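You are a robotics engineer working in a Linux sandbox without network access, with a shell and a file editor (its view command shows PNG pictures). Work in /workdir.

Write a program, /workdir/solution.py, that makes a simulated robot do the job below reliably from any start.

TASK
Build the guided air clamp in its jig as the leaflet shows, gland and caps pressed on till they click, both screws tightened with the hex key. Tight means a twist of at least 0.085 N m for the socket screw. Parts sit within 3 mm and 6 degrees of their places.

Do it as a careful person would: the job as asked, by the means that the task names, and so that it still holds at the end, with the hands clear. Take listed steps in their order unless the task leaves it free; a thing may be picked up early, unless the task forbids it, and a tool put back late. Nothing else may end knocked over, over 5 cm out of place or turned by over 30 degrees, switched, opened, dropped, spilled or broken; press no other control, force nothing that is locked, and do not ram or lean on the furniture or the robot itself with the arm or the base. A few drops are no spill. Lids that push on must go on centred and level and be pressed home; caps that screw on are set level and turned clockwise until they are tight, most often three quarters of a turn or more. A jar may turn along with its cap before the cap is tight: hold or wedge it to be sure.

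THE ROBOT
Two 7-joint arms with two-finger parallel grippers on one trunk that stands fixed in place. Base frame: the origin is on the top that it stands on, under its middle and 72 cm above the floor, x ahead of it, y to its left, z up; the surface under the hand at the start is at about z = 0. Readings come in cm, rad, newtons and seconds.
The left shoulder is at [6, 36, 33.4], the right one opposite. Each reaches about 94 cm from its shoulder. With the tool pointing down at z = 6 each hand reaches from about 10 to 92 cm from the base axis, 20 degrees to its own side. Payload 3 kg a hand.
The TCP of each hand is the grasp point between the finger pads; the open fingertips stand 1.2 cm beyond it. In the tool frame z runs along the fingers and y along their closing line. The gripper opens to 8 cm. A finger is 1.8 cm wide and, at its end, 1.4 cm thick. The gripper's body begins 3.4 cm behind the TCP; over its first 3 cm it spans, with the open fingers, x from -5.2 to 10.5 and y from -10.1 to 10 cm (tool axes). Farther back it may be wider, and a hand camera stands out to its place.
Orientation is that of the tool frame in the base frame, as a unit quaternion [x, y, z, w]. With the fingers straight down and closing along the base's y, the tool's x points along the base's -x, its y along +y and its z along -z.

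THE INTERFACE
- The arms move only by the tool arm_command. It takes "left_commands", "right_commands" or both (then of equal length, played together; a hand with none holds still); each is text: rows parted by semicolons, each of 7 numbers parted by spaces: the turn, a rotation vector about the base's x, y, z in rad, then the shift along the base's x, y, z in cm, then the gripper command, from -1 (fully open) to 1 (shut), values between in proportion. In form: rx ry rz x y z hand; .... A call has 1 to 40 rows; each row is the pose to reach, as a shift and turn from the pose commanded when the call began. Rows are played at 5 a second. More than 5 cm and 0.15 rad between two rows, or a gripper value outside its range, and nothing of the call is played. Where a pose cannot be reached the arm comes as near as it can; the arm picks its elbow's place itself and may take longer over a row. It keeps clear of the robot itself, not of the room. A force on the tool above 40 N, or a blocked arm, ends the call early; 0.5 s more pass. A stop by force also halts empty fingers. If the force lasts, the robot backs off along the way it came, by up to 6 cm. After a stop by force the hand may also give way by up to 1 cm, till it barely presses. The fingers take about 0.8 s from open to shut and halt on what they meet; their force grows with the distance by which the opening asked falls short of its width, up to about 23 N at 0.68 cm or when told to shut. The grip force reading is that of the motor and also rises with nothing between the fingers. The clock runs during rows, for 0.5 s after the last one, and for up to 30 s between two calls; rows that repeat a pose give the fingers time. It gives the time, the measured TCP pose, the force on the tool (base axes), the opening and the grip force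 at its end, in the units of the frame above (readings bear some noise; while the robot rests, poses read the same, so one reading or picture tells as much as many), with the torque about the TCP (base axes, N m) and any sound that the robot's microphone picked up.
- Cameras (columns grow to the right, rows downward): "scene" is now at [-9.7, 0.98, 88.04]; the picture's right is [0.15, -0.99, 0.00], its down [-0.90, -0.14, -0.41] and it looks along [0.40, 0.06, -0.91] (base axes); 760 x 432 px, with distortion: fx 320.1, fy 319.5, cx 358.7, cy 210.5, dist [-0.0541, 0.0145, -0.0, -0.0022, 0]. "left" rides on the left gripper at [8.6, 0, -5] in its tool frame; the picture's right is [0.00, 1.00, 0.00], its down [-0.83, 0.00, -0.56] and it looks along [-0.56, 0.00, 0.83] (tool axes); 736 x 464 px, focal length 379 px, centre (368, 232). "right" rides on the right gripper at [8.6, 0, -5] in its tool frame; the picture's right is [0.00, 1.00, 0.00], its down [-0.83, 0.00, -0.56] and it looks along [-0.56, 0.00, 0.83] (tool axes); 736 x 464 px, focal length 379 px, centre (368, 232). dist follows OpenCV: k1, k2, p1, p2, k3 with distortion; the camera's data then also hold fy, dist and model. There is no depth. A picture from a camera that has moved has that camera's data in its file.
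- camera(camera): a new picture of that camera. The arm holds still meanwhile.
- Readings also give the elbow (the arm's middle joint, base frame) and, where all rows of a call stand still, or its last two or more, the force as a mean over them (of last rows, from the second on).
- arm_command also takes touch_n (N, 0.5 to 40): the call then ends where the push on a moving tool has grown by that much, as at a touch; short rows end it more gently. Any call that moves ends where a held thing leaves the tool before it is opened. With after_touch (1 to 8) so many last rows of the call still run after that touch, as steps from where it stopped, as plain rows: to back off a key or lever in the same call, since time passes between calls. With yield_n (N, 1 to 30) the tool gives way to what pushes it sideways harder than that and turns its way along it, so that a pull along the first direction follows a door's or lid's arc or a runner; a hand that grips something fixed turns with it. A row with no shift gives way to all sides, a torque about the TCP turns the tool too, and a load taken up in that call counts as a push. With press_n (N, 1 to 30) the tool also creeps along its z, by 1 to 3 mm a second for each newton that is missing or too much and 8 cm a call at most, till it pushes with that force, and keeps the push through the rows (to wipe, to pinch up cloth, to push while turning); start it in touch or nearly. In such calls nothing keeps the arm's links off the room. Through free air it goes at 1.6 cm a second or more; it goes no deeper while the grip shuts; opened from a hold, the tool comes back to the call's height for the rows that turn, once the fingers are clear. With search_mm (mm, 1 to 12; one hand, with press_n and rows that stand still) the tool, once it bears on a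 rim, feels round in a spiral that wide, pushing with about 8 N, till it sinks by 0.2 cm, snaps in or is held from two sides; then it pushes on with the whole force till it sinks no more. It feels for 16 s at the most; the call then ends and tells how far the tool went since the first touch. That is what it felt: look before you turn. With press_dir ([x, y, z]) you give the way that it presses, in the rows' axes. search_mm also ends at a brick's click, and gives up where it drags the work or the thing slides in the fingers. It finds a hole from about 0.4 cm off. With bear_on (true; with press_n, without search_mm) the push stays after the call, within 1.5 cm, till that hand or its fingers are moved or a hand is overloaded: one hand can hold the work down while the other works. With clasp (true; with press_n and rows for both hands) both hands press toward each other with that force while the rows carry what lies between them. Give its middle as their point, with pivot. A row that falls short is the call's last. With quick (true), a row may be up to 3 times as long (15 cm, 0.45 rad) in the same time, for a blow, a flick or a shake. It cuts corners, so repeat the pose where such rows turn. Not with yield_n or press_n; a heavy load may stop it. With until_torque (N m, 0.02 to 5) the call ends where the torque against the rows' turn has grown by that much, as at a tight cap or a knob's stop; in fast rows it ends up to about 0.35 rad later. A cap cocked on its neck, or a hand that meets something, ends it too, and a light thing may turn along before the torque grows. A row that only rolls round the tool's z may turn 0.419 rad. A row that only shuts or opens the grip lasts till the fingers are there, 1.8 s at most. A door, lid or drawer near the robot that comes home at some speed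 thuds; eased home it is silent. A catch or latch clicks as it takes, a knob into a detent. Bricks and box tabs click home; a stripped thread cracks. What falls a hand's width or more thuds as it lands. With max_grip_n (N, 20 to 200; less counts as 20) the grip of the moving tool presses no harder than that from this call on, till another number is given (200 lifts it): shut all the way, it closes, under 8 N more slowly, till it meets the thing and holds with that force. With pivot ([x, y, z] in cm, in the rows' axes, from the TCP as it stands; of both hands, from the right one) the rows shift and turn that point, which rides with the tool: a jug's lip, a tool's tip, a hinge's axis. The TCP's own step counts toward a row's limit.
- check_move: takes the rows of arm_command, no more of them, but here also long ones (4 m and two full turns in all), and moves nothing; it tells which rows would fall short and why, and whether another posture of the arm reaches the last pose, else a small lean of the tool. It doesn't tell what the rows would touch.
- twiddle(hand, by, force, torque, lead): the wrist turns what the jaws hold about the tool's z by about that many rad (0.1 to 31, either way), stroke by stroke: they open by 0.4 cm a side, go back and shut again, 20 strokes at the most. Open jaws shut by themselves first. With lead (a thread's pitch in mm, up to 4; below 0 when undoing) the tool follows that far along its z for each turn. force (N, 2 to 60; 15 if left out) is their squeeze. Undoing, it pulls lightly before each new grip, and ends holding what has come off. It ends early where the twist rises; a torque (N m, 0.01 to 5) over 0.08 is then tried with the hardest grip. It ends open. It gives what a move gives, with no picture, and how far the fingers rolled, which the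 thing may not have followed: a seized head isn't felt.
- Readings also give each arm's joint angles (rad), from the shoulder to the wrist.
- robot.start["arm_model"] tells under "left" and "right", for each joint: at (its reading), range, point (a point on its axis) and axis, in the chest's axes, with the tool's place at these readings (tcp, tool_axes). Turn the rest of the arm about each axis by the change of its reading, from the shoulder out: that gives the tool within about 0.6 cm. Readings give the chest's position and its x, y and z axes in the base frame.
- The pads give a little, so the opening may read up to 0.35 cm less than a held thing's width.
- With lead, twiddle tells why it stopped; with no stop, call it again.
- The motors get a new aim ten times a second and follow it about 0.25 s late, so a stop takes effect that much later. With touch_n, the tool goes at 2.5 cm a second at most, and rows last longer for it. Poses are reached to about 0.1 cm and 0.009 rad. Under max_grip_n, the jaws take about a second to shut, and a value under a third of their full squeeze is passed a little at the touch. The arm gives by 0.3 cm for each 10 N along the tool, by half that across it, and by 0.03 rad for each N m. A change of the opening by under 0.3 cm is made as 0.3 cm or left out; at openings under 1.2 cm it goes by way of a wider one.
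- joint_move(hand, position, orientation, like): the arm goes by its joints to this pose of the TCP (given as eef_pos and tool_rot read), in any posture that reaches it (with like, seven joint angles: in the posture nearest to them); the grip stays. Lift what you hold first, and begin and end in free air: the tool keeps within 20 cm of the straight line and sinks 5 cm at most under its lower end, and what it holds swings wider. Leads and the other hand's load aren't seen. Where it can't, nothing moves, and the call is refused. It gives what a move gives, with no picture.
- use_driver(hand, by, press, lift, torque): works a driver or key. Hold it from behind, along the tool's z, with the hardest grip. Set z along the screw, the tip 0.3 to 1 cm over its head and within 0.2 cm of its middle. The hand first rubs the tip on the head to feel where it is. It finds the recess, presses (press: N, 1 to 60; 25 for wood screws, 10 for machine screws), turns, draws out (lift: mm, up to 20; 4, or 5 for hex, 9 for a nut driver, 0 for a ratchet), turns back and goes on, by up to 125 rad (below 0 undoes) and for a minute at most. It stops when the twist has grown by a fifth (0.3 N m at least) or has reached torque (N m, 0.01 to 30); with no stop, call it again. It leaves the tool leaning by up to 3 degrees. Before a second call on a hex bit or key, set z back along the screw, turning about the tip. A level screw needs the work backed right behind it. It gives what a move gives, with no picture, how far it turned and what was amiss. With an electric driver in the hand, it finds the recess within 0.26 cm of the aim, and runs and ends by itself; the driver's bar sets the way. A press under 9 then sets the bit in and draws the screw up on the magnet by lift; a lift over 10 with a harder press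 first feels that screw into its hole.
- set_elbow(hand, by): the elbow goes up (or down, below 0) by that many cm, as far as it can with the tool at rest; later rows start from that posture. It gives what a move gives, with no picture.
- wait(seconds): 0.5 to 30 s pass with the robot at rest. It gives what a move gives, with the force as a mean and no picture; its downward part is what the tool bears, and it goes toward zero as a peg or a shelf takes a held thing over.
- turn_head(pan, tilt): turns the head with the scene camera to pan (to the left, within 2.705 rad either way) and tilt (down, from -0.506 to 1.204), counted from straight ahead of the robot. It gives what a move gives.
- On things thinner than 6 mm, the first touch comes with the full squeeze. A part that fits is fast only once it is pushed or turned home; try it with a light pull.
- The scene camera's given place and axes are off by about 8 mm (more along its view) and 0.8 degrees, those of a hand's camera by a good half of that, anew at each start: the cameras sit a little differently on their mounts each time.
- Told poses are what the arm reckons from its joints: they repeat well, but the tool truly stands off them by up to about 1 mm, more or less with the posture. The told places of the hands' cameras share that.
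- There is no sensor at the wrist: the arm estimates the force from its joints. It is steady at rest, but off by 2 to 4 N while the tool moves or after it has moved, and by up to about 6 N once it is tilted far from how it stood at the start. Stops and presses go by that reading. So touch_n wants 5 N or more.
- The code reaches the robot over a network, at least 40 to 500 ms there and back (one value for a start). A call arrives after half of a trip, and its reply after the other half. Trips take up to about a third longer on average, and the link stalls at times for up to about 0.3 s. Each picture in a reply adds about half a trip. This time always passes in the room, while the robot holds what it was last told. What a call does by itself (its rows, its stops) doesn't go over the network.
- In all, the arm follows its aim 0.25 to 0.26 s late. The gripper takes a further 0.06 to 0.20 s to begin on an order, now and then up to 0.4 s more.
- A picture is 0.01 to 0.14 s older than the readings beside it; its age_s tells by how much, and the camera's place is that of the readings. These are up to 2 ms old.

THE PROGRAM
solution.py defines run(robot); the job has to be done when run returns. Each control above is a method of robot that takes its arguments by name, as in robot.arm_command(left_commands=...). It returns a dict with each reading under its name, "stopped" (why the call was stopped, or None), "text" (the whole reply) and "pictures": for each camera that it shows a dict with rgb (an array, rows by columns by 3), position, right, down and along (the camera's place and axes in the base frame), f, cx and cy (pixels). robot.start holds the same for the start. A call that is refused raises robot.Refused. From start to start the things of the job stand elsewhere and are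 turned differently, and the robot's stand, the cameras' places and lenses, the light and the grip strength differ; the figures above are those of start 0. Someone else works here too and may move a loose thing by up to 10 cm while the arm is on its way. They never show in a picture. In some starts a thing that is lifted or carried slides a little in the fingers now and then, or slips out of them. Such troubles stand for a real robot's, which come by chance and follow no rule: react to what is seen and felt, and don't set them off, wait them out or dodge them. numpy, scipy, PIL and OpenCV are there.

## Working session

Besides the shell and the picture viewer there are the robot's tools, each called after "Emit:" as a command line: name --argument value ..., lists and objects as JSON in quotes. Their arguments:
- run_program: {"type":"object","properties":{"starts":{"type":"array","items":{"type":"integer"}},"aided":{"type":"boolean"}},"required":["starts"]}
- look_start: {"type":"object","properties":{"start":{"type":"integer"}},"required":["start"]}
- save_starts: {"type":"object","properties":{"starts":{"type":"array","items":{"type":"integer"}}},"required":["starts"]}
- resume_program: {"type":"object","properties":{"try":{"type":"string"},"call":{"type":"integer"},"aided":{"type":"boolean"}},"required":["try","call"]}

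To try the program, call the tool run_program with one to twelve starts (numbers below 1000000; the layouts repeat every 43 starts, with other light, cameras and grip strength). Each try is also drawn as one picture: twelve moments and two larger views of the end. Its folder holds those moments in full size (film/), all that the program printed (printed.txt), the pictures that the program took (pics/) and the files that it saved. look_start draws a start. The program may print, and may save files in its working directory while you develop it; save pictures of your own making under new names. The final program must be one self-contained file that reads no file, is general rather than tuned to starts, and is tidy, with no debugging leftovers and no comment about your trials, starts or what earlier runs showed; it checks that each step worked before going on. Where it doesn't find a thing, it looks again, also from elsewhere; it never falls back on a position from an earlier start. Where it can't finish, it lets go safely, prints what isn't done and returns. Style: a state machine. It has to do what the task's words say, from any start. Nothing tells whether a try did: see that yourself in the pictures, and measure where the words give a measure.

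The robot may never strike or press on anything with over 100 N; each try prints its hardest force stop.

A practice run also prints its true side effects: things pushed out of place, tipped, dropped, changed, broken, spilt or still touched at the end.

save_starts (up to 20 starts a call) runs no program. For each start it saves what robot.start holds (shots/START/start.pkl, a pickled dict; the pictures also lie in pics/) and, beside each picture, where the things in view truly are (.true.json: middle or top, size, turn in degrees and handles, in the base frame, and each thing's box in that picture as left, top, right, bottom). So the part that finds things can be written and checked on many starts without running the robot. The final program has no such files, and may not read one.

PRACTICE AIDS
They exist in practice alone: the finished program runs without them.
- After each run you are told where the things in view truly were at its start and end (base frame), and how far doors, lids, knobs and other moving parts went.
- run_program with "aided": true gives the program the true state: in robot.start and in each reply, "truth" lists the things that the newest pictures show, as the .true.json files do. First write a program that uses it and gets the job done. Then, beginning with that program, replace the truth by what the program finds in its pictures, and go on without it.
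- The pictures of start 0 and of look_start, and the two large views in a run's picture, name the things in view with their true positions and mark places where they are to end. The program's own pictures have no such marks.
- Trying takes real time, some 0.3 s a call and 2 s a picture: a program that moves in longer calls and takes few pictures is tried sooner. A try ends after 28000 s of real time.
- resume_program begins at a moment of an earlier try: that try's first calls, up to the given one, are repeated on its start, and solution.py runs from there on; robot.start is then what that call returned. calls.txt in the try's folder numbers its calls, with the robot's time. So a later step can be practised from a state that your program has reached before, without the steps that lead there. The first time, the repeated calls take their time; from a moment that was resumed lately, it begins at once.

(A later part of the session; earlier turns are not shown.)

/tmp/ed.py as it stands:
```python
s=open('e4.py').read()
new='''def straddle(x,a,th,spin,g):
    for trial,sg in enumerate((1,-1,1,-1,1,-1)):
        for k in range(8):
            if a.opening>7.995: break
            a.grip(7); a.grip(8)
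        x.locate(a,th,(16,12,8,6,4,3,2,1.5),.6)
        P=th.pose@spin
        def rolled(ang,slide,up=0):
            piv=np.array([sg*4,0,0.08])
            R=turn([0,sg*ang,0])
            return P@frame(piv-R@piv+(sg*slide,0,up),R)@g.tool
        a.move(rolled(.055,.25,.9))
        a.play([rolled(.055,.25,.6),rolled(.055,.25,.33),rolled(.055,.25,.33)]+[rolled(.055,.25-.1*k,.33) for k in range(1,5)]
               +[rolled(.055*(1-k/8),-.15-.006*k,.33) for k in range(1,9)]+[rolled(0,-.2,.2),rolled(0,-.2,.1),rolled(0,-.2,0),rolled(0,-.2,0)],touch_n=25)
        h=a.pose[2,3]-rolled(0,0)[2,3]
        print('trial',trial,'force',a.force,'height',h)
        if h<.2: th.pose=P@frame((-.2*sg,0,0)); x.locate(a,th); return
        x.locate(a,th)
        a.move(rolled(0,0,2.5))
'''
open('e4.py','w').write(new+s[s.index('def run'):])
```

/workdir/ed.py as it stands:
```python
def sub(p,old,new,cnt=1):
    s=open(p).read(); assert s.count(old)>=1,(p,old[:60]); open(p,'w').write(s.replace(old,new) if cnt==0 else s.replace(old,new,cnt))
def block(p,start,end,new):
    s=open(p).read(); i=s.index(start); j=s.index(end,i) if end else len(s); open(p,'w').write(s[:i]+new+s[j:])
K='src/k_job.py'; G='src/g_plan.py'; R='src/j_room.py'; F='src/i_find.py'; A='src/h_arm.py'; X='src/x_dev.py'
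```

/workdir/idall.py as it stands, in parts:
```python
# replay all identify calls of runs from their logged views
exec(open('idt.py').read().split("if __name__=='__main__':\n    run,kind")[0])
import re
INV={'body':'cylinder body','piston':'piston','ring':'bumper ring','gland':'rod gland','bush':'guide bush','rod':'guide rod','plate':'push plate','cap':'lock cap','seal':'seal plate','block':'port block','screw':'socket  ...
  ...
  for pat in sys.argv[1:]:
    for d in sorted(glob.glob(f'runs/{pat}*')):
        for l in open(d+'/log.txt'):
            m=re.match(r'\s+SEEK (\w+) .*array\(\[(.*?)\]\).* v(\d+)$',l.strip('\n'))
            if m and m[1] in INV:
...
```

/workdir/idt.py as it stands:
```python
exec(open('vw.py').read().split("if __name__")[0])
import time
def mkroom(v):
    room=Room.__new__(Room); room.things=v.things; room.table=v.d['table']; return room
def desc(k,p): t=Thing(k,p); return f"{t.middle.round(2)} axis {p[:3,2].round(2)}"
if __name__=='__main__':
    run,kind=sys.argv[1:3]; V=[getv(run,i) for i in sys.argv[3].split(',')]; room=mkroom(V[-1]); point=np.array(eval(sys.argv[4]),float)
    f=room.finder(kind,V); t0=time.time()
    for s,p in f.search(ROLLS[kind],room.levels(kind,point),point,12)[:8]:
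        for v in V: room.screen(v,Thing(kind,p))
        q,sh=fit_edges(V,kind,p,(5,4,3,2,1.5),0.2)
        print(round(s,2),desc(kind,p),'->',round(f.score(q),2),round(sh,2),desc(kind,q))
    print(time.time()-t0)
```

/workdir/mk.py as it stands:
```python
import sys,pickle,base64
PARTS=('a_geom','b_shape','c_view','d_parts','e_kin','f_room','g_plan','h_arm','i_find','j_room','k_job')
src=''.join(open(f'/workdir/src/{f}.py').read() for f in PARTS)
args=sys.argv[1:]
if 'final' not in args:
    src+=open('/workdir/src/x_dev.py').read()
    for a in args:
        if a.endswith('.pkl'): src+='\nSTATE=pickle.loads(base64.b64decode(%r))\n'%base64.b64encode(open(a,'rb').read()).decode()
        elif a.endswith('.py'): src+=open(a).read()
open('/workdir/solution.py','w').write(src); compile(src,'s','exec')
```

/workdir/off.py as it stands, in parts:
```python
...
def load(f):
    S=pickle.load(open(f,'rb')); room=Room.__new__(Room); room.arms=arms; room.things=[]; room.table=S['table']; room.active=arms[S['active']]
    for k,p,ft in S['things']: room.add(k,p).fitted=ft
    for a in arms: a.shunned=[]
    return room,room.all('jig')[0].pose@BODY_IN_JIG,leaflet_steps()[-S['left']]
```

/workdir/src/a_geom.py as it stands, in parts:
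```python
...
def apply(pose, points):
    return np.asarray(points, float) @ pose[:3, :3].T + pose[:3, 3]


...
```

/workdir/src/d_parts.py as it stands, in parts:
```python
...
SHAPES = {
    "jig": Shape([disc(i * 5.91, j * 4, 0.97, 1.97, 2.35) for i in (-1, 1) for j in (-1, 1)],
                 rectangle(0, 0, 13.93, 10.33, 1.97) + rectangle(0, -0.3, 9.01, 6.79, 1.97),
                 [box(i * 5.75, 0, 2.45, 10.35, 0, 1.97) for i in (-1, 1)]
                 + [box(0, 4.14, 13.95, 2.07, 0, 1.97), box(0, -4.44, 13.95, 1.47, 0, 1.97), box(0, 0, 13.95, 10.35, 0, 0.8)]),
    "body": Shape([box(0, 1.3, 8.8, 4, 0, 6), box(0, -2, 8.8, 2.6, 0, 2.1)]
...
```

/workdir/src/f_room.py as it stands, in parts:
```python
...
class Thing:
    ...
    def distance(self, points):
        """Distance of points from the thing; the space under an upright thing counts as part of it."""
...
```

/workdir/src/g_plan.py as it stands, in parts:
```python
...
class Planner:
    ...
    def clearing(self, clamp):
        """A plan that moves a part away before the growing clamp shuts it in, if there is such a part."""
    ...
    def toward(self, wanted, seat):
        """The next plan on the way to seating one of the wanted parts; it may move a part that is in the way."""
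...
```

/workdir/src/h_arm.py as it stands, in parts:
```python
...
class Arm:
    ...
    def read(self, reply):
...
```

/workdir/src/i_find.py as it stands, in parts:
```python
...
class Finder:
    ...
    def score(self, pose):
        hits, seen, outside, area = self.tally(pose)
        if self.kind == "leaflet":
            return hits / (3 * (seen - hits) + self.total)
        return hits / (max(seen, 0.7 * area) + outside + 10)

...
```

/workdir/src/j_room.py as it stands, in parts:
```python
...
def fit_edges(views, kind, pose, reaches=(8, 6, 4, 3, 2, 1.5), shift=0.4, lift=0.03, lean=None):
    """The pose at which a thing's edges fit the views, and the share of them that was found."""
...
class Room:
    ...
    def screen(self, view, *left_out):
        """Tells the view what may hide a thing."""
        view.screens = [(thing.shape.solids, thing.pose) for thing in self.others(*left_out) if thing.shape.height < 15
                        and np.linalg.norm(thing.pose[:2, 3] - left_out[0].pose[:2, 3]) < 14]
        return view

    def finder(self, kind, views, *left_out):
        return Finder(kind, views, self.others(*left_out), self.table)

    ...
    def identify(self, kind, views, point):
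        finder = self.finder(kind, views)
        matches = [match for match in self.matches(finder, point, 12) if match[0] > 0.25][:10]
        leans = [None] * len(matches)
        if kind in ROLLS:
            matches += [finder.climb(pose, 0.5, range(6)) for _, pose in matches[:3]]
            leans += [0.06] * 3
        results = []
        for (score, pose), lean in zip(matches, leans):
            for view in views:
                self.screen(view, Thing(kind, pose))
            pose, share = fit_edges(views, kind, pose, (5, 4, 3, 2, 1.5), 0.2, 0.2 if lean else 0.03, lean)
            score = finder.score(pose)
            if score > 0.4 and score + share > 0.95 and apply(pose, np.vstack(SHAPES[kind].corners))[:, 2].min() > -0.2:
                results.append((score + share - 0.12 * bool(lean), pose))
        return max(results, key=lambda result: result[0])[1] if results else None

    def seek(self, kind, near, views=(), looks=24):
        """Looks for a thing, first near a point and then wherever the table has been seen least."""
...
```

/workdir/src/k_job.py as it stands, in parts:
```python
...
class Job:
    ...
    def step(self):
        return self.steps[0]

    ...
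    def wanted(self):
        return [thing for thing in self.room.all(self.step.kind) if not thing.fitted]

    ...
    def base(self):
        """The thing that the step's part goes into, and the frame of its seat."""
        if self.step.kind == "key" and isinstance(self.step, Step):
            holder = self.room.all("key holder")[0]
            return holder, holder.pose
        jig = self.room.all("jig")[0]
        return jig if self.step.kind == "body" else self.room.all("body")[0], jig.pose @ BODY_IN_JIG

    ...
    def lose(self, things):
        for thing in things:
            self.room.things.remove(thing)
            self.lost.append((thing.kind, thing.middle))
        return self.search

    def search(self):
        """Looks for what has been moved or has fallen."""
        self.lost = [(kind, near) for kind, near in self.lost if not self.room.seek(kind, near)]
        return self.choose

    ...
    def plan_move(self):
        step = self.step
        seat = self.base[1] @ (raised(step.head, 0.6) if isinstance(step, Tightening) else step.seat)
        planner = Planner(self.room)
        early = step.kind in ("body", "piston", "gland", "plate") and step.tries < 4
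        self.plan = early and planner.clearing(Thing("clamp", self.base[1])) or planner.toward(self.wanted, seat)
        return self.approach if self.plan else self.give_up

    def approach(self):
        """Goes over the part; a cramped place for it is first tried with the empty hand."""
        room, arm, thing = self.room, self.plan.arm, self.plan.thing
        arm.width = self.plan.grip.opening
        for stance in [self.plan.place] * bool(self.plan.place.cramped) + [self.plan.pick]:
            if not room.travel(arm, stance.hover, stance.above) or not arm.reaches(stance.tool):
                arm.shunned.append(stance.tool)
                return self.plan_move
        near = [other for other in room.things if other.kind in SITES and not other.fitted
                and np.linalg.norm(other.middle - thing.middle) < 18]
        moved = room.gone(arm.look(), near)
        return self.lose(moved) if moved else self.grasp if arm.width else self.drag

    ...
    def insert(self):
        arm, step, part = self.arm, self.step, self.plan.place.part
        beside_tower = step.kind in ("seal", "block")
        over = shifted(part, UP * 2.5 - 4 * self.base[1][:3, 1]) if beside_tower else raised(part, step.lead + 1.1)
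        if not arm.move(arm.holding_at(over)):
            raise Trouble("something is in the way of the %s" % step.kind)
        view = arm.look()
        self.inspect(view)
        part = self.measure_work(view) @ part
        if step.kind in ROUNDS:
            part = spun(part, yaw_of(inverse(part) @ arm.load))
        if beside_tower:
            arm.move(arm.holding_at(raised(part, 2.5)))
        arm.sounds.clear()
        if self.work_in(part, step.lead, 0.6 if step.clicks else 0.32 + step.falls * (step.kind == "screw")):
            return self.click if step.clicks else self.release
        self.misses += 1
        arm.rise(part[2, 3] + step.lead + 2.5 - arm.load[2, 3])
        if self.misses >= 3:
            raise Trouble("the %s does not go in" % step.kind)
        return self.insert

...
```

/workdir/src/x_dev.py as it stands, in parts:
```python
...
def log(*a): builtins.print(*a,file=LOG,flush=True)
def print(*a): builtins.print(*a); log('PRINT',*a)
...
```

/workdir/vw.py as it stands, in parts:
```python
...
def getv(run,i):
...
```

```bash
cd /workdir && cat > t5.py <<'E'
# print score/share of accepted identifications, with clearance from other things
exec(open('idall.py').read().split("if __name__=='__main__':\n  n=0")[0])
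def detail(run,kind,ids,point):
    V=[getv(run,i) for i in ids]; room=mkroom(V[-1]); p=room.identify(kind,V,np.array(point,float))
    T=[t for v in V for t in v.d['truth'] if t['name']==INV[kind]]
    if p is None: print(run,kind,ids,'NONE',flush=True); return
    m=Thing(kind,p).middle
    for v in V: room.screen(v,Thing(kind,p))
    q,sh=fit_edges(V,kind,p,(1.5,),0.01,0.01)
    f=room.finder(kind,V)
    e=min([np.linalg.norm(t['centre']-m) for t in T],default=-1)
    deep=min(t.distance(m[None])[0] for t in room.things)
    print(run,kind,ids,m.round(1),'tilt %.0f score %.2f share %.2f err %.1f gap %.1f'%(np.degrees(np.arccos(p[2,2].clip(-1,1))),f.score(p),sh,e,deep),flush=True)
for pat in sys.argv[1:]:
    for d in sorted(glob.glob(f'runs/{pat}*')):
        for l in open(d+'/log.txt'):
            m=re.match(r'\s+SEEK (\w+) .*array\(\[(.*?)\]\).* v(\d+)$',l.strip('\n'))
            if m and m[1] in INV:
                k=int(m[3])
                try: detail(d[5:],m[1],[k-2,k-1,k],eval(re.sub(r'\s+',',',m[2].strip().replace(',',' '))))
                except Exception as e: print(d,'ERR',e)
E
(timeout 550 python t5.py 061 060 059 > o1.txt 2>&1 &) ; timeout 550 python t5.py 058 057 056 055 054 > o2.txt 2>&1; sleep 5; cat o1.txt o2.txt | cut -c1-150
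```

```text
061_start103 piston [28, 29, 30] [6.8 0.4 5.2] tilt 0 score 0.80 share 0.23 err 38.1 gap -1.4
061_start27 seal [76, 77, 78] [ 53.4 -44.1   0.3] tilt 0 score 0.95 share 0.99 err 0.1 gap 15.6
061_start27 block [86, 87, 88] [ 19.4 -12.3   1.5] tilt 0 score 0.96 share 0.95 err 0.1 gap 10.8
061_start27 screw [103, 104, 105] [21.2  1.6  0.4] tilt 87 score 0.78 share 0.79 err 0.0 gap 7.6
061_start27 screw [112, 113, 114] [22.8  7.8  0.4] tilt 86 score 0.77 share 0.76 err 0.0 gap 6.0
061_start30 bush [48, 49, 50] [36.8 29.   1.2] tilt 0 score 0.84 share 0.85 err 0.1 gap 6.0
061_start30 block [86, 87, 88] [ 30.6 -24.1   1.5] tilt 0 score 0.97 share 0.95 err 0.1 gap 12.0
061_start32 key [21, 22, 23] [ 39.  -27.    7.5] tilt 0 score 0.93 share 0.70 err -1.0 gap 2.5
061_start32 plate [61, 62, 63] [15.4 13.7  0.6] tilt 0 score 0.96 share 0.98 err 0.1 gap 10.7
061_start37 bush [40, 41, 42] [46.4 32.   1.2] tilt 0 score 0.85 share 0.83 err 0.1 gap 3.0
061_start38 bush [21, 22, 23] [32.8  8.1  2. ] tilt 0 score 0.87 share 0.81 err 0.1 gap 1.2
061_start52 screw [21, 22, 23] [45.3 20.3  2.1] tilt 37 score 0.95 share 0.79 err 0.1 gap -0.2
061_start63 bush [21, 22, 23] [33.1  5.3  2. ] tilt 0 score 0.83 share 0.79 err 0.1 gap 1.3
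060_start31 key [2, 3, 4] [54.1 38.1  1. ] tilt 90 score 0.85 share 0.88 err 0.2 gap 11.7
059_start27 key [24, 25, 26] [38.  -3.9  1. ] tilt 90 score 0.66 share 0.44 err -1.0 gap -0.9
059_start27 key [39, 40, 41] [ 30.5 -20.7   1. ] tilt 90 score 0.66 share 0.83 err -1.0 gap 6.1
059_start27 key [53, 54, 55] [29.4 -9.3  1. ] tilt 90 score 0.78 share 0.52 err -1.0 gap 2.3
059_start27 key [62, 63, 64] [ 51.2 -27.4   8. ] tilt 177 score 0.89 share 0.54 err -1.0 gap 6.1
059_start28 key [24, 25, 26] [21.4 -6.9  1. ] tilt 90 score 0.86 share 0.78 err -1.0 gap 3.3
059_start28 bush [29, 30, 31] [31.3 -5.3  1. ] tilt 80 score 0.88 share 0.84 err 0.1 gap 3.0
059_start28 key [45, 46, 47] [ 6.7 -8.   1. ] tilt 90 score 0.83 share 0.82 err -1.0 gap 2.1
059_start28 key [59, 60, 61] [21.9  6.1  1. ] tilt 90 score 0.83 share 0.68 err -1.0 gap 0.1
059_start28 key [65, 66, 67] [21.8  6.1  1. ] tilt 90 score 0.84 share 0.67 err 1.0 gap 0.1
059_start31 key [24, 25, 26] [31.1 -0.   1. ] tilt 90 score 0.77 share 0.49 err -1.0 gap 0.2
059_start31 key [38, 39, 40] [23.  -6.4  1. ] tilt 90 score 0.82 share 0.86 err -1.0 gap 2.0
059_start31 key [44, 45, 46] [23.  -6.5  1. ] tilt 90 score 0.84 share 0.88 err -1.0 gap 2.0
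059_start31 cap [50, 51, 52] [19.1 -0.7  0.7] tilt 0 score 0.66 share 0.91 err 0.1 gap 1.1
056_start18 seal [74, 75, 76] [ 17.5 -11.7   0.3] tilt 0 score 0.95 share 1.00 err 0.1 gap 11.8
056_start18 screw [88, 89, 90] [24.8  0.   1.9] tilt 0 score 0.88 share 0.75 err 0.1 gap 5.0
056_start18 screw [98, 99, 100] [40.5 24.1  1.9] tilt 0 score 0.86 share 0.84 err 0.0 gap 3.2
056_start19 bush [44, 45, 46] [24.2 16.6  1.2] tilt 0 score 0.88 share 0.85 err 0.1 gap 4.7
056_start20 bush [21, 22, 23] [33.1  5.4  2. ] tilt 0 score 0.83 share 0.79 err 0.1 gap 1.2
056_start20 piston [35, 36, 37] [33.5 33.   5.2] tilt 0 score 0.76 share 0.75 err 0.1 gap 9.3
056_start26 bush [21, 22, 23] [32.3  2.7  2. ] tilt 0 score 0.86 share 0.84 err 0.2 gap 1.2
056_start26 bush [47, 48, 49] [27.3 -3.3  1. ] tilt 80 score 0.82 share 0.77 err 0.1 gap 1.5
056_start26 bush [56, 57, 58] [27.6 -6.1  1.2] tilt 180 score 0.86 share 0.93 err 0.1 gap 1.3
056_start26 key [121, 122, 123] [ 43.8 -27.1   7.4] tilt 0 score 0.93 share 0.56 err -1.0 gap 2.4
056_start26 key [136, 137, 138] [ 40.  -46.9   1. ] tilt 90 score 0.86 share 0.82 err -1.0 gap 16.4
056_start26 key [146, 147, 148] [ 48.9 -26.7   7.2] tilt 180 score 0.82 share 0.82 err -1.0 gap 3.9
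056_start26 key [151, 152, 153] [ 48.9 -26.7   7.2] tilt 180 score 0.82 share 0.85 err -1.0 gap 3.9
056_start26 key [156, 157, 158] [ 48.9 -26.7   7.2] tilt 180 score 0.83 share 0.85 err -1.0 gap 3.9
056_start26 key [161, 162, 163] [ 48.9 -26.7   7.2] tilt 180 score 0.82 share 0.87 err -1.0 gap 3.9
056_start26 key [166, 167, 168] [ 48.9 -26.7   7.2] tilt 180 score 0.82 share 0.83 err -1.0 gap 3.9
056_start26 key [171, 172, 173] [ 48.9 -26.7   7.2] tilt 180 score 0.82 share 0.83 err -1.0 gap 3.9
056_start26 key [176, 177, 178] [ 48.9 -26.7   7.2] tilt 180 score 0.83 share 0.85 err -1.0 gap 3.9
056_start26 key [181, 182, 183] [ 48.9 -26.7   7.2] tilt 180 score 0.82 share 0.83 err -1.0 gap 3.9
056_start26 key [186, 187, 188] [ 48.9 -26.7   7.2] tilt 180 score 0.83 share 0.84 err -1.0 gap 4.0
056_start55 gland [36, 37, 38] [22.6 17.1  0.9] tilt 0 score 0.96 share 0.93 err 0.1 gap 11.8
056_start55 key [97, 98, 99] [15.4 -0.5  1. ] tilt 90 score 0.88 share 0.80 err -1.0 gap 7.2
056_start55 key [107, 108, 109] [ 12.2 -12.2   1. ] tilt 90 score 0.89 share 0.71 err 0.1 gap 8.6
056_start55 key [113, 114, 115] [ 14.4 -13.9   7.2] tilt 180 score 0.83 share 0.76 err 0.1 gap 11.2
056_start55 key [118, 119, 120] [ 14.4 -13.9   7.1] tilt 180 score 0.82 share 0.73 err -1.0 gap 11.2
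056_start55 key [123, 124, 125] [ 14.4 -13.9   7.1] tilt 180 score 0.82 share 0.73 err -1.0 gap 11.2
056_start55 key [128, 129, 130] [ 14.4 -13.9   7.1] tilt 180 score 0.82 share 0.75 err 0.1 gap 11.2
056_start55 key [133, 134, 135] [ 14.4 -13.9   7.1] tilt 180 score 0.82 share 0.75 err 0.1 gap 11.3
056_start55 key [138, 139, 140] [ 14.4 -13.9   7.1] tilt 180 score 0.82 share 0.72 err 0.1 gap 11.3
056_start55 key [143, 144, 145] [ 14.4 -14.    7.1] tilt 180 score 0.81 share 0.72 err -1.0 gap 11.3
056_start55 key [148, 149, 150] [ 14.4 -14.    7.1] tilt 180 score 0.82 share 0.77 err -1.0 gap 11.3
056_start55 key [153, 154, 155] [ 14.5 -14.    7.1] tilt 180 score 0.82 share 0.74 err 0.1 gap 11.4
056_start60 ring [35, 36, 37] [29.6 17.6  0.5] tilt 0 score 0.85 share 0.81 err 0.1 gap 4.1
056_start60 block [93, 94, 95] [ 8.4 -3.   1.5] tilt 0 score 0.86 share 0.95 err 0.1 gap 0.2
056_start60 block [99, 100, 101] [ 8.4 -3.   1.5] tilt 0 score 0.85 share 0.94 err 0.1 gap 0.2
056_start60 block [105, 106, 107] [ 8.4 -3.   1.5] tilt 0 score 0.86 share 0.94 err 0.1 gap 0.2
056_start60 block [111, 112, 113] [ 8.4 -3.   1.5] tilt 0 score 0.86 share 0.96 err 0.1 gap 0.2
056_start60 block [117, 118, 119] [ 8.4 -3.   1.5] tilt 0 score 0.86 share 0.95 err 0.1 gap 0.2
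056_start60 block [123, 124, 125] [ 8.4 -3.   1.5] tilt 0 score 0.86 share 0.92 err 0.1 gap 0.2
056_start60 block [129, 130, 131] [ 8.4 -3.   1.5] tilt 0 score 0.85 share 0.90 err 0.1 gap 0.2
056_start60 block [135, 136, 137] [ 8.4 -3.   1.5] tilt 0 score 0.86 share 0.93 err 0.1 gap 0.2
056_start60 block [141, 142, 143] [ 8.4 -3.   1.5] tilt 0 score 0.86 share 0.94 err 0.1 gap 0.2
056_start60 block [147, 148, 149] [ 8.4 -3.   1.5] tilt 0 score 0.86 share 0.94 err 0.1 gap 0.2
055_start9 screw [3, 4, 5] [28.2 16.1  0.4] tilt 86 score 0.74 share 0.58 err 0.2 gap 0.7
055_start9 screw [8, 9, 10] [27.1 13.3  1.9] tilt 180 score 0.82 share 0.75 err 0.0 gap 1.7
055_start9 screw [13, 14, 15] [24.7 13.7  0.4] tilt 86 score 0.74 share 0.75 err 0.1 gap 4.1
054_start9 screw [3, 4, 5] [28.1 16.   0.4] tilt 87 score 0.78 share 0.66 err 0.2 gap 0.7
054_start9 screw [8, 9, 10] [28.1 16.   0.4] tilt 85 score 0.82 share 0.68 err 0.1 gap 0.7
054_start9 screw [13, 14, 15] [28.1 16.1  0.4] tilt 87 score 0.81 share 0.68 err 0.1 gap 0.8
054_start9 screw [18, 19, 20] [28.  16.1  0.4] tilt 86 score 0.78 share 0.77 err 0.0 gap 0.8
054_start9 screw [23, 24, 25] [28.  16.1  0.4] tilt 87 score 0.78 share 0.78 err 0.0 gap 0.8
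054_start9 screw [28, 29, 30] [28.2 16.   0.4] tilt 86 score 0.75 share 0.61 err 0.2 gap 0.6
054_start9 screw [33, 34, 35] [28.1 16.1  0.4] tilt 86 score 0.79 share 0.67 err 0.1 gap 0.7
054_start9 screw [38, 39, 40] [28.2 16.   0.4] tilt 86 score 0.78 share 0.71 err 0.2 gap 0.7
054_start9 screw [43, 44, 45] [28.1 16.   0.4] tilt 86 score 0.82 share 0.70 err 0.1 gap 0.7
054_start9 screw [48, 49, 50] [28.1 16.   0.4] tilt 85 score 0.78 share 0.73 err 0.1 gap 0.7
```

```bash
cd /workdir && cat > t6.py <<'E'
import glob,re
for d in sorted(glob.glob('runs/06[01]*')+glob.glob('runs/056*')):
    L=open(d+'/log.txt').read().split('\n'); out=[];cur=None
    for l in L:
        if 'PLAN' in l:
            if cur: out.append(cur)
            cur=None
            m=re.search(r'PLAN screw (\w)\w+ seat c\S+ tilt (-?\d+).*grip \[(.*?)\]',l)
            if m: cur=f"{m[1]}t{m[2]}:"
        elif cur:
            m=re.match(r'\s+height (\S+)',l)
            if m: cur+=' h'+m[1]
            m=re.match(r'\s+\[\d+ touch_=10\] z=(\S+) err \[(.*?)\]',l)
            if m: cur+=' e'+m[2].split()[-1]
            m=re.match(r'\s+SEAT screw (\S+)',l)
            if m: cur+=' S'+m[1]
    print(d[5:],' | '.join(out))
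E
python t6.py | cut -c1-230; grep -n "PLAN screw" -A32 runs/061_start27/log.txt | head -50 | cut -c1-170
```

```text
056_start101 lt40: h-0.02 SNone S-0.02 | rt-10: h-0.01 S-0.06
056_start16 lt40: h-0.09 SNone S-0.03 | lt-10: h1.32 h1.34 h0.06 S-0.06
056_start18 rt40: | rt40: h-0.01 S-0.01 | rt40: | rt40: h-0.07 S-0.0
056_start19 rt40: h-0.00 S0.01 | rt40: h0.01 SNone S-0.03
056_start20 
056_start21 
056_start22 rt40: h-0.02 S0.0 | rt50: h-0.05 S0.03
056_start23 rt40: h-0.00 SNone S-0.03 | rt40: h0.03 S-0.04
056_start26 lt40: h0.03 SNone S-0.05 | rt40: h0.01 SNone S-0.03
056_start54 rt40: h0.06 S0.02 | rt40: h0.06 SNone S-0.04
056_start55 lt40: h0.00 SNone S-0.01 | rt40: h0.05 SNone S-0.03
056_start60 
060_start31 
061_start103 
061_start27 rt40: h-0.04 S-0.01 | lt50: h0.76 e0.75 SNone SNone | rt-20: h0.01 S-0.04
061_start28 rt40: h0.02 SNone S0.02 | rt10: h1.38 h1.39 h0.09 SNone S-0.02
061_start29 lt40: h-0.05 S-0.01 | rt40: h0.07 SNone S-0.07
061_start30 lt40: h0.06 SNone S-0.07 | rt40: h0.03 S0.56
061_start31 lt40: h0.01 SNone S-0.03 | rt40: h0.05 SNone S0.43
061_start32 lt40: h0.00 SNone S0.0 | rt-10: h0.05 S-0.04
061_start33 rt-10: h0.01 S-0.04 | rt40: h-0.00 S0.03
061_start37 lt40: h0.01 S0.01 | rt40: h0.04 S0.52
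061_start38 rt40: h0.01 SNone S-0.01 | rt40: h0.02 SNone S-0.04
061_start52 rt40: h-0.00 SNone S-0.06 | rt30: h0.01 S-0.01
061_start63 rt40: h0.03 SNone S-0.0 | rt40: h0.01 SNone S-0.04
279:   PLAN screw right seat c1.4 tilt 40 from [26.04  9.66  1.9 ] grip [ 0.4  -0.    4.25] w 1
280-grasp call 428 t=950 
281-      sight v94 [ 0.02  0.04 -0.  ] [-0. -0.  0.] 0.56/79
282-      sight v94 [ 0.02  0.04 -0.  ] [-0. -0. -0.] 0.56/79
283-      [3 ] z=4.31 err [ 0.    0.   -0.01] f [-1.6, -0.3, 0.1] w 0.87   
284-insert call 436 t=968 
285-      inspect v95 [ 0.05 -0.01  0.05] [ 0.  -0.4  0. ] 0.76/54
286-      inspect v95 [-0.03 -0.   -0.03] [0.  0.4 0. ] 0.64/56
287-      inspect v95 [-0.01 -0.01 -0.01] [ 0.  -2.3  0. ] 0.67/58
288-      inspect v95 [ 0.02 -0.01  0.02] [ 0.  -3.2  0. ] 0.68/31
289-      inspect v95 [-0.02 -0.01 -0.06] [ 0.  -0.2 -0. ] 0.74/54
290-      inspect v95 [-0.09  0.   -0.06] [-0.   1.5  0. ] 0.39/62
291-      inspect v95 [ 0.01 -0.02  0.01] [ 0.  -0.3  0. ] 0.67/27
292-      measure_work v95 [0.02 0.05 0.01] [ 0.   0.4 -0.5] 0.67/457
293-      height -0.04
294-check_seat call 443 t=980 
295-      measure_work v96 [0.05 0.03 0.04] [ 0.   0.2 -0.4] 0.67/453
296-      seen_in_seat v96 [-0.   -0.05 -0.01] [] 0.60/55
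297-      seen_in_seat v96 [-0.01 -0.05 -0.  ] [] 0.56/55
298-      SEAT screw -0.01 v96
299-choose call 445 t=983 screw
300:   PLAN screw left seat c2.0 tilt 50 from [ 12.04 -23.03   1.91] grip [ 0.4  -0.    4.21] w 1
301-grasp call 453 t=1003 
302-      sight v98 [ 0.08  0.08 -0.  ] [-0.  0. -0.] 0.44/66
303-      sight v98 [ 0.08  0.09 -0.  ] [0. 0. 0.] 0.42/66
304-      [3 ] z=4.28 err [0.01 0.   0.01] f [-0.3, -0.5, -0.5] w 0.87   
305-insert call 461 t=1024 
306-      inspect v99 [ 0.02 -0.    0.04] [ 0.  -2.6 -0. ] 0.61/36
307-      inspect v99 [0.02 0.   0.03] [-0.  -2.8 -0. ] 0.64/36
308-      inspect v99 [ 0.01 -0.02  0.06] [ 0.1 -4.8  0. ] 0.45/42
309-      inspect v99 [ 0.05 -0.01  0.09] [ 0.  -0.1 -0. ] 0.67/27
310-      inspect v99 [0.03 0.   0.04] [-0.  -3.3 -0. ] 0.75/36
311-      inspect v99 [-0.03  0.   -0.02] [0.  3.5 0. ] 0.56/61
312-      inspect v99 [ 0.01  0.   -0.  ] [-0.  0. -0.] 0.28/25
313-      measure_work v99 [ 0.   -0.04  0.04] [-0.  -0.2 -0.5] 0.65/604
314-      measure_work v99 [ 0.   -0.04  0.04] [-0.  -0.2 -0.5] 0.65/603
315-      [17 touch_=6] z=9.78 err [ 0.06 -0.02  0.76] f [0.8, -3.0, 0.5] w 0.87 stopped in row 13 (left hand): the force on the tool changed  
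316-      height 0.76
317-      [7 touch_=10] z=9.77 err [ 0.02 -0.03  0.75] f [0.3, -2.5, 1.4] w 0.87 stopped in row 4 (left hand): the force on the tool changed   
318-check_seat call 468 t=1037 
319-      measure_work v100 [ 0.01 -0.05  0.04] [ 0.1 -0.3 -0.2] 0.68/605
320-      seen_in_seat v100 [-0.1  -0.02  0.02] [] 0.29/49
321-      seen_in_seat v100 [-0.07 -0.02  0.01] [] 0.33/48
322-      SEAT screw None v100
323-      measure_work v101 [-0.01 -0.02  0.02] [-0.  -0.  -0.5] 0.84/807
324-      seen_in_seat v101 [-0.    0.02 -0.01] [] 0.29/56
325-      seen_in_seat v101 [-0.03  0.02 -0.03] [] 0.27/56
326-      SEAT screw None v101
327-   SEEK screw [31.66  2.96  4.72] -> (array([21.22,  1.57,  0.4 ]), 'tilt', 87, 'TRUE [21.2, 1.6, 0.4] tilt 86 yaw 169.0') v105
328-choose call 483 t=1060 screw
```

```bash
cd /workdir && cat > e1.py <<'E'
exec(open('ed.py').read())
sub(R,"""            if score > 0.4 and score + share > 0.95 and apply(pose, np.vstack(SHAPES[kind].corners))[:, 2].min() > -0.2:
""","""            lowest = apply(pose, np.vstack(SHAPES[kind].corners))[:, 2].min()
            if min(score, share) > 0.38 and score + share > 0.95 and lowest > -0.2:
""")
sub(K,"""        self.plan = early and planner.clearing(Thing("clamp", self.base[1])) or planner.toward(self.wanted, seat)
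        return self.approach if self.plan else self.give_up
""","""        plan = early and planner.clearing(Thing("clamp", self.base[1])) or planner.toward(self.wanted, seat)
        if not plan:
            return self.doubt
        self.plan = plan
        return self.approach

    def doubt(self):
        \"\"\"No way leads to the part as it is thought to lie: it may be elsewhere, or lie otherwise.\"\"\"
        thing = self.wanted[0]
        self.step.tries += 3
        if self.room.seek(thing.kind, thing.middle, looks=12):
            self.room.things.remove(thing)
            return self.choose
        return self.lose([thing])
""")
sub(K,"0.6 if step.clicks else 0.32 + step.falls * (step.kind == \"screw\")","0.6 if step.clicks or step.kind == \"screw\" else 0.32")
E
python e1.py && ls runs/061_start103/s*.pkl && python mk.py runs/061_start103/s0078.pkl && sed -n 18,32p runs/061_start103/log.txt | cut -c1-170
```

```text
runs/061_start103/s0050.pkl
runs/061_start103/s0078.pkl
runs/061_start103/s0100.pkl
      seen_in_seat v23 [ 0.02 -0.04 -0.43] [] 0.95/278
      SEAT body 0.05 v23
choose call 78 t=173 piston
   PLAN piston right seat c0.2 tilt 30 from [30.59 21.94  5.2 ] grip [0.   0.   7.89] w 1
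grasp call 81 t=196 
      sight v25 [-0.06  0.03  0.  ] [-0. -0.  0.] 0.79/188
      [3 ] z=7.92 err [0. 0. 0.] f [0.2, -1.3, -0.5] w 0.93   
      [10 ] z=21.02 err [-0.06 -0.08 -4.87] f [-1.3, -1.4, -1.7] w 0.0 stopped in row 6 (right hand): the held thing left the tool;  
note_drop call 87 t=209 
PRINT The piston slipped out of the fingers.
back_off call 87 t=209 
search call 89 t=211 
   SEEK piston [30.51 21.88  5.2 ] -> (array([6.84, 0.41, 5.2 ]), 'tilt', 0, 'TRUE [16.7, 37.0, 0.9] tilt 96 yaw 92.0') v30
choose call 100 t=221 piston
give_up call 100 t=221 
```

```bash
cd /workdir && python mk.py runs/061_start103/s0100.pkl x_one.py && cat x_one.py && ls runs/061_start103 | head -5; grep -c . runs/061_start103/calls.txt
```

```text
_choose=Job.choose
def _c(job):
    if len(job.steps)<STATE['left']: raise SystemExit
    return _choose(job)
Job.choose=_c
calls.txt
film
film.png
log.txt
pics
101
```

Emit:
resume_program --try "061_start103" --call 100 --aided true

```text
start 103: the program ran to its end; ended at 505 s after 124 calls; force stops 0; side effects: none; picture: runs/062_start103/film.png
truly, at the start (base frame, cm): cylinder body middle [26.5, 42.5, 3.0], turned 120.0 degrees; piston middle [30.6, 22.0, 5.2], turned -91.0 degrees; bumper ring middle [25.9, 16.5, 0.5], turned 105.0 degrees; guide bush middle [42.0, -13.2, 1.3], turned 15.0 degrees; guide rod middle [34.0, 30.5, 5.6], turned -90.0 degrees; guide bush middle [41.1, 12.1, 1.3], turned -1.0 degrees; guide rod middle [34.0, 24.5, 5.6], turned -90.0 degrees; push plate middle [22.1, -31.4, 0.6], turned -48.0 degrees; seal plate middle [18.2, -15.7, 0.4], turned -147.0 degrees; port block middle [8.5, -3.0, 1.5], turned -111.0 degrees; lock cap middle [17.5, 11.0, 0.8], turned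 69.0 degrees; lock cap middle [43.1, 4.4, 0.8], turned 116.0 degrees; lock cap middle [10.9, 7.7, 0.8], turned 106.0 degrees; leaflet middle [56.7, 10.1, 13.3], turned -92.0 degrees; tee handle hex key middle [34.0, -22.0, 7.5], turned -90.0 degrees
truly, at the end (base frame, cm): cylinder body middle [23.7, 5.0, 3.8], turned -90.0 degrees; piston middle [25.0, 4.9, 6.8], turned 99.0 degrees; bumper ring middle [25.9, 16.5, 0.5], turned 105.0 degrees; guide bush middle [42.0, -13.2, 1.3], turned 15.0 degrees; guide rod middle [34.0, 30.5, 5.6], turned -90.0 degrees; guide bush middle [41.1, 12.1, 1.3], turned -1.0 degrees; guide rod middle [34.0, 24.5, 5.6], turned -90.0 degrees; push plate middle [22.1, -31.4, 0.6], turned -48.0 degrees; seal plate middle [18.2, -15.7, 0.4], turned -147.0 degrees; port block middle [8.5, -3.0, 1.5], turned -111.0 degrees; rod gland middle [7.4, 46.6, 0.9], turned -116.0 degrees; lock cap middle [17.5, 11.0, 0.8], turned 69.0 degrees; lock cap middle [43.1, 4.4, 0.8], turned 116.0 degrees; lock cap middle [10.9, 7.7, 0.8], turned 106.0 degrees; tee handle hex key middle [34.0, -22.0, 7.5], turned -90.0 degrees; leaflet middle [56.7, 10.1, 13.3], turned -92.0 degrees
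The piston slipped out of the fingers.
```

```bash
cd /workdir && cat runs/062_start103/log.txt | grep -v "inspect\|sight\|measure_work" | cut -c1-170 | head -30; python - <<'E'
import pickle,numpy as np
np.set_printoptions(precision=1,suppress=True)
for f in ('runs/061_start103/s0050.pkl',):
    S=pickle.load(open(f,'rb'))
    for k,p,ft in S['things']: print(k,p[:3,3])
E
grep "PLAN gland" runs/056_start60/log.txt | cut -c1-170
```

```text
choose call 0 t=0 piston
doubt call 0 t=0 
   SEEK piston [6.84 0.41 5.2 ] -> (array([16.7 , 36.99,  0.82]), 'tilt', 97, 'TRUE [16.7, 37.0, 0.9] tilt 96 yaw 92.0') v6
choose call 13 t=262 piston
   PLAN piston left seat c8.5 tilt 50 from [16.7  36.99  0.82] grip [1.1  0.   7.92] w 1
grasp call 21 t=282 
      [3 ] z=1.51 err [ 0.03 -0.01 -0.12] f [-0.7, 3.8, 0.1] w 0.9   
      REFUSED joint_move it found no way there; nothing moved [26.1  5.2 25.9]
insert call 32 t=309 
      height -0.28
check_seat call 39 t=323 
      seen_in_seat v10 [-0.01  0.02 -0.18] [] 0.43/81
      seen_in_seat v10 [ 0.01 -0.03 -0.01] [] 0.15/75
      SEAT piston None v10
      seen_in_seat v11 [-0.07 -0.02 -0.08] [] 0.27/103
      seen_in_seat v11 [-0.03  0.05 -0.04] [] 0.22/105
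      SEAT piston None v11
   SEEK piston [24.99  4.96  6.78] -> (array([10.09,  1.99,  0.83]), 'tilt', 96, 'TRUE [10.2, 2.1, 0.9] tilt 96 yaw -83.0') v15
choose call 52 t=339 piston
   PLAN piston right aside [ 43.52 -21.41   1.34] c4.1 tilt 5 from [10.09  1.99  0.83] grip [ 0.73 -0.    0.22] w 2.42
grasp call 60 t=370 
      [3 ] z=2.06 err [0. 0. 0.] f [0.1, -1.1, 0.3] w 2.34   
      [11 ] z=19.80 err [-0.02 -0.08 -0.7 ] f [0.8, -1.2, -1.7] w 0.0 stopped in row 9 (right hand): the held thing left the tool; thud 
note_drop call 66 t=384 
PRINT The piston slipped out of the fingers.
back_off call 66 t=384 
search call 68 t=387 
   SEEK piston [15.23  2.71  5.2 ] -> (array([15.01, -1.03,  0.82]), 'tilt', 97, 'TRUE [15.0, -1.1, 0.9] tilt 96 yaw -3.0') v21
choose call 77 t=399 piston
   PLAN piston left aside [33.41 48.48  1.34] c2.3 tilt 40 from [15.01 -1.03  0.82] grip [0.59 0.   0.58] w 2.42
mast [0. 0. 0.]
arm base [ 6. 36.  0.]
arm base [  6. -36.   0.]
leaflet [56.9 10.1  0. ]
jig [24.  5. -0.]
key [ 34.  -22.    0.4]
rod rack [34.  27.5 -0. ]
bush rack [35.2 13.  -0. ]
screw rack [34. -8. -0.]
key holder [ 34.1 -22.    0. ]
body [26.6 42.5  0. ]
block [ 8.5 -3.1 -0. ]
plate [ 22.2 -31.4  -0. ]
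seal [ 18.2 -15.7  -0. ]
gland [ 7.5 46.6 -0. ]
piston [30.6 21.9  0. ]
ring [25.8 16.6 -0. ]
cap [43.1  4.4  0. ]
bush [41.1 12.1  0. ]
bush [ 42.  -13.2  -0. ]
screw [24.8 -5.6 -0. ]
screw [28.  -8.3 -0. ]
cap [10.8  7.6  0. ]
cap [17.5 11.   0. ]
rod [34.  24.5  0.4]
rod [34.  30.5  0.4]
   PLAN gland left aside [16. 64.  0.] c13.8! tilt 60 from [ 7.35 46.75  0.9 ] grip [0.7  0.   2.65] w 3.3
   PLAN gland left seat c2.1 tilt 40 from [16.05 64.05  0.9 ] grip [0.   0.   2.52] w 3.3
```

```bash
cd /workdir && sed -n 5,32p runs/062_start103/log.txt | cut -c1-170; python vw.py 062_start103 8,9,10 "(0,0,736,464)" 0.66
```

```text
   PLAN piston left seat c8.5 tilt 50 from [16.7  36.99  0.82] grip [1.1  0.   7.92] w 1
grasp call 21 t=282 
      sight v8 [ 0.15 -0.02 -0.  ] [-0.   0.2 -0.6] 0.46/134
      sight v8 [ 0.15 -0.02 -0.  ] [-0.   0.2 -0.6] 0.45/134
      [3 ] z=1.51 err [ 0.03 -0.01 -0.12] f [-0.7, 3.8, 0.1] w 0.9   
      REFUSED joint_move it found no way there; nothing moved [26.1  5.2 25.9]
insert call 32 t=309 
      inspect v9 [ 0.01 -0.01 -0.03] [ 0.1  0.3 -0.1] 0.20/113
      inspect v9 [-0.01  0.    0.04] [-0.  -1.1  0. ] 0.20/112
      inspect v9 [ 0.02 -0.01 -0.01] [ 0.1  0.3 -0.1] 0.27/112
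      inspect v9 [ 0.01 -0.02  0.05] [ 0.1 -0.  -0. ] 0.24/111
      inspect v9 [0.02 0.01 0.07] [-0.  -0.1  0. ] 0.27/114
      inspect v9 [ 0.04 -0.01  0.11] [ 0.1 -1.1 -0.1] 0.31/119
      inspect v9 [ 0.   -0.02 -0.08] [ 0.2  1.4 -0.1] 0.26/115
      measure_work v9 [ 0.08 -0.02 -0.04] [-0.   0.   0.2] 1.00/155
      height -0.28
check_seat call 39 t=323 
      measure_work v10 [ 0.05 -0.05 -0.03] [-0.   0.   0.3] 1.00/169
      seen_in_seat v10 [-0.01  0.02 -0.18] [] 0.43/81
      seen_in_seat v10 [ 0.01 -0.03 -0.01] [] 0.15/75
      SEAT piston None v10
      measure_work v11 [ 0.02 -0.02  0.05] [-0.  -0.   0.3] 0.92/401
      seen_in_seat v11 [-0.07 -0.02 -0.08] [] 0.27/103
      seen_in_seat v11 [-0.03  0.05 -0.04] [] 0.22/105
      SEAT piston None v11
   SEEK piston [24.99  4.96  6.78] -> (array([10.09,  1.99,  0.83]), 'tilt', 96, 'TRUE [10.2, 2.1, 0.9] tilt 96 yaw -83.0') v15
choose call 52 t=339 piston
   PLAN piston right aside [ 43.52 -21.41   1.34] c4.1 tilt 5 from [10.09  1.99  0.83] grip [ 0.73 -0.    0.22] w 2.42
```

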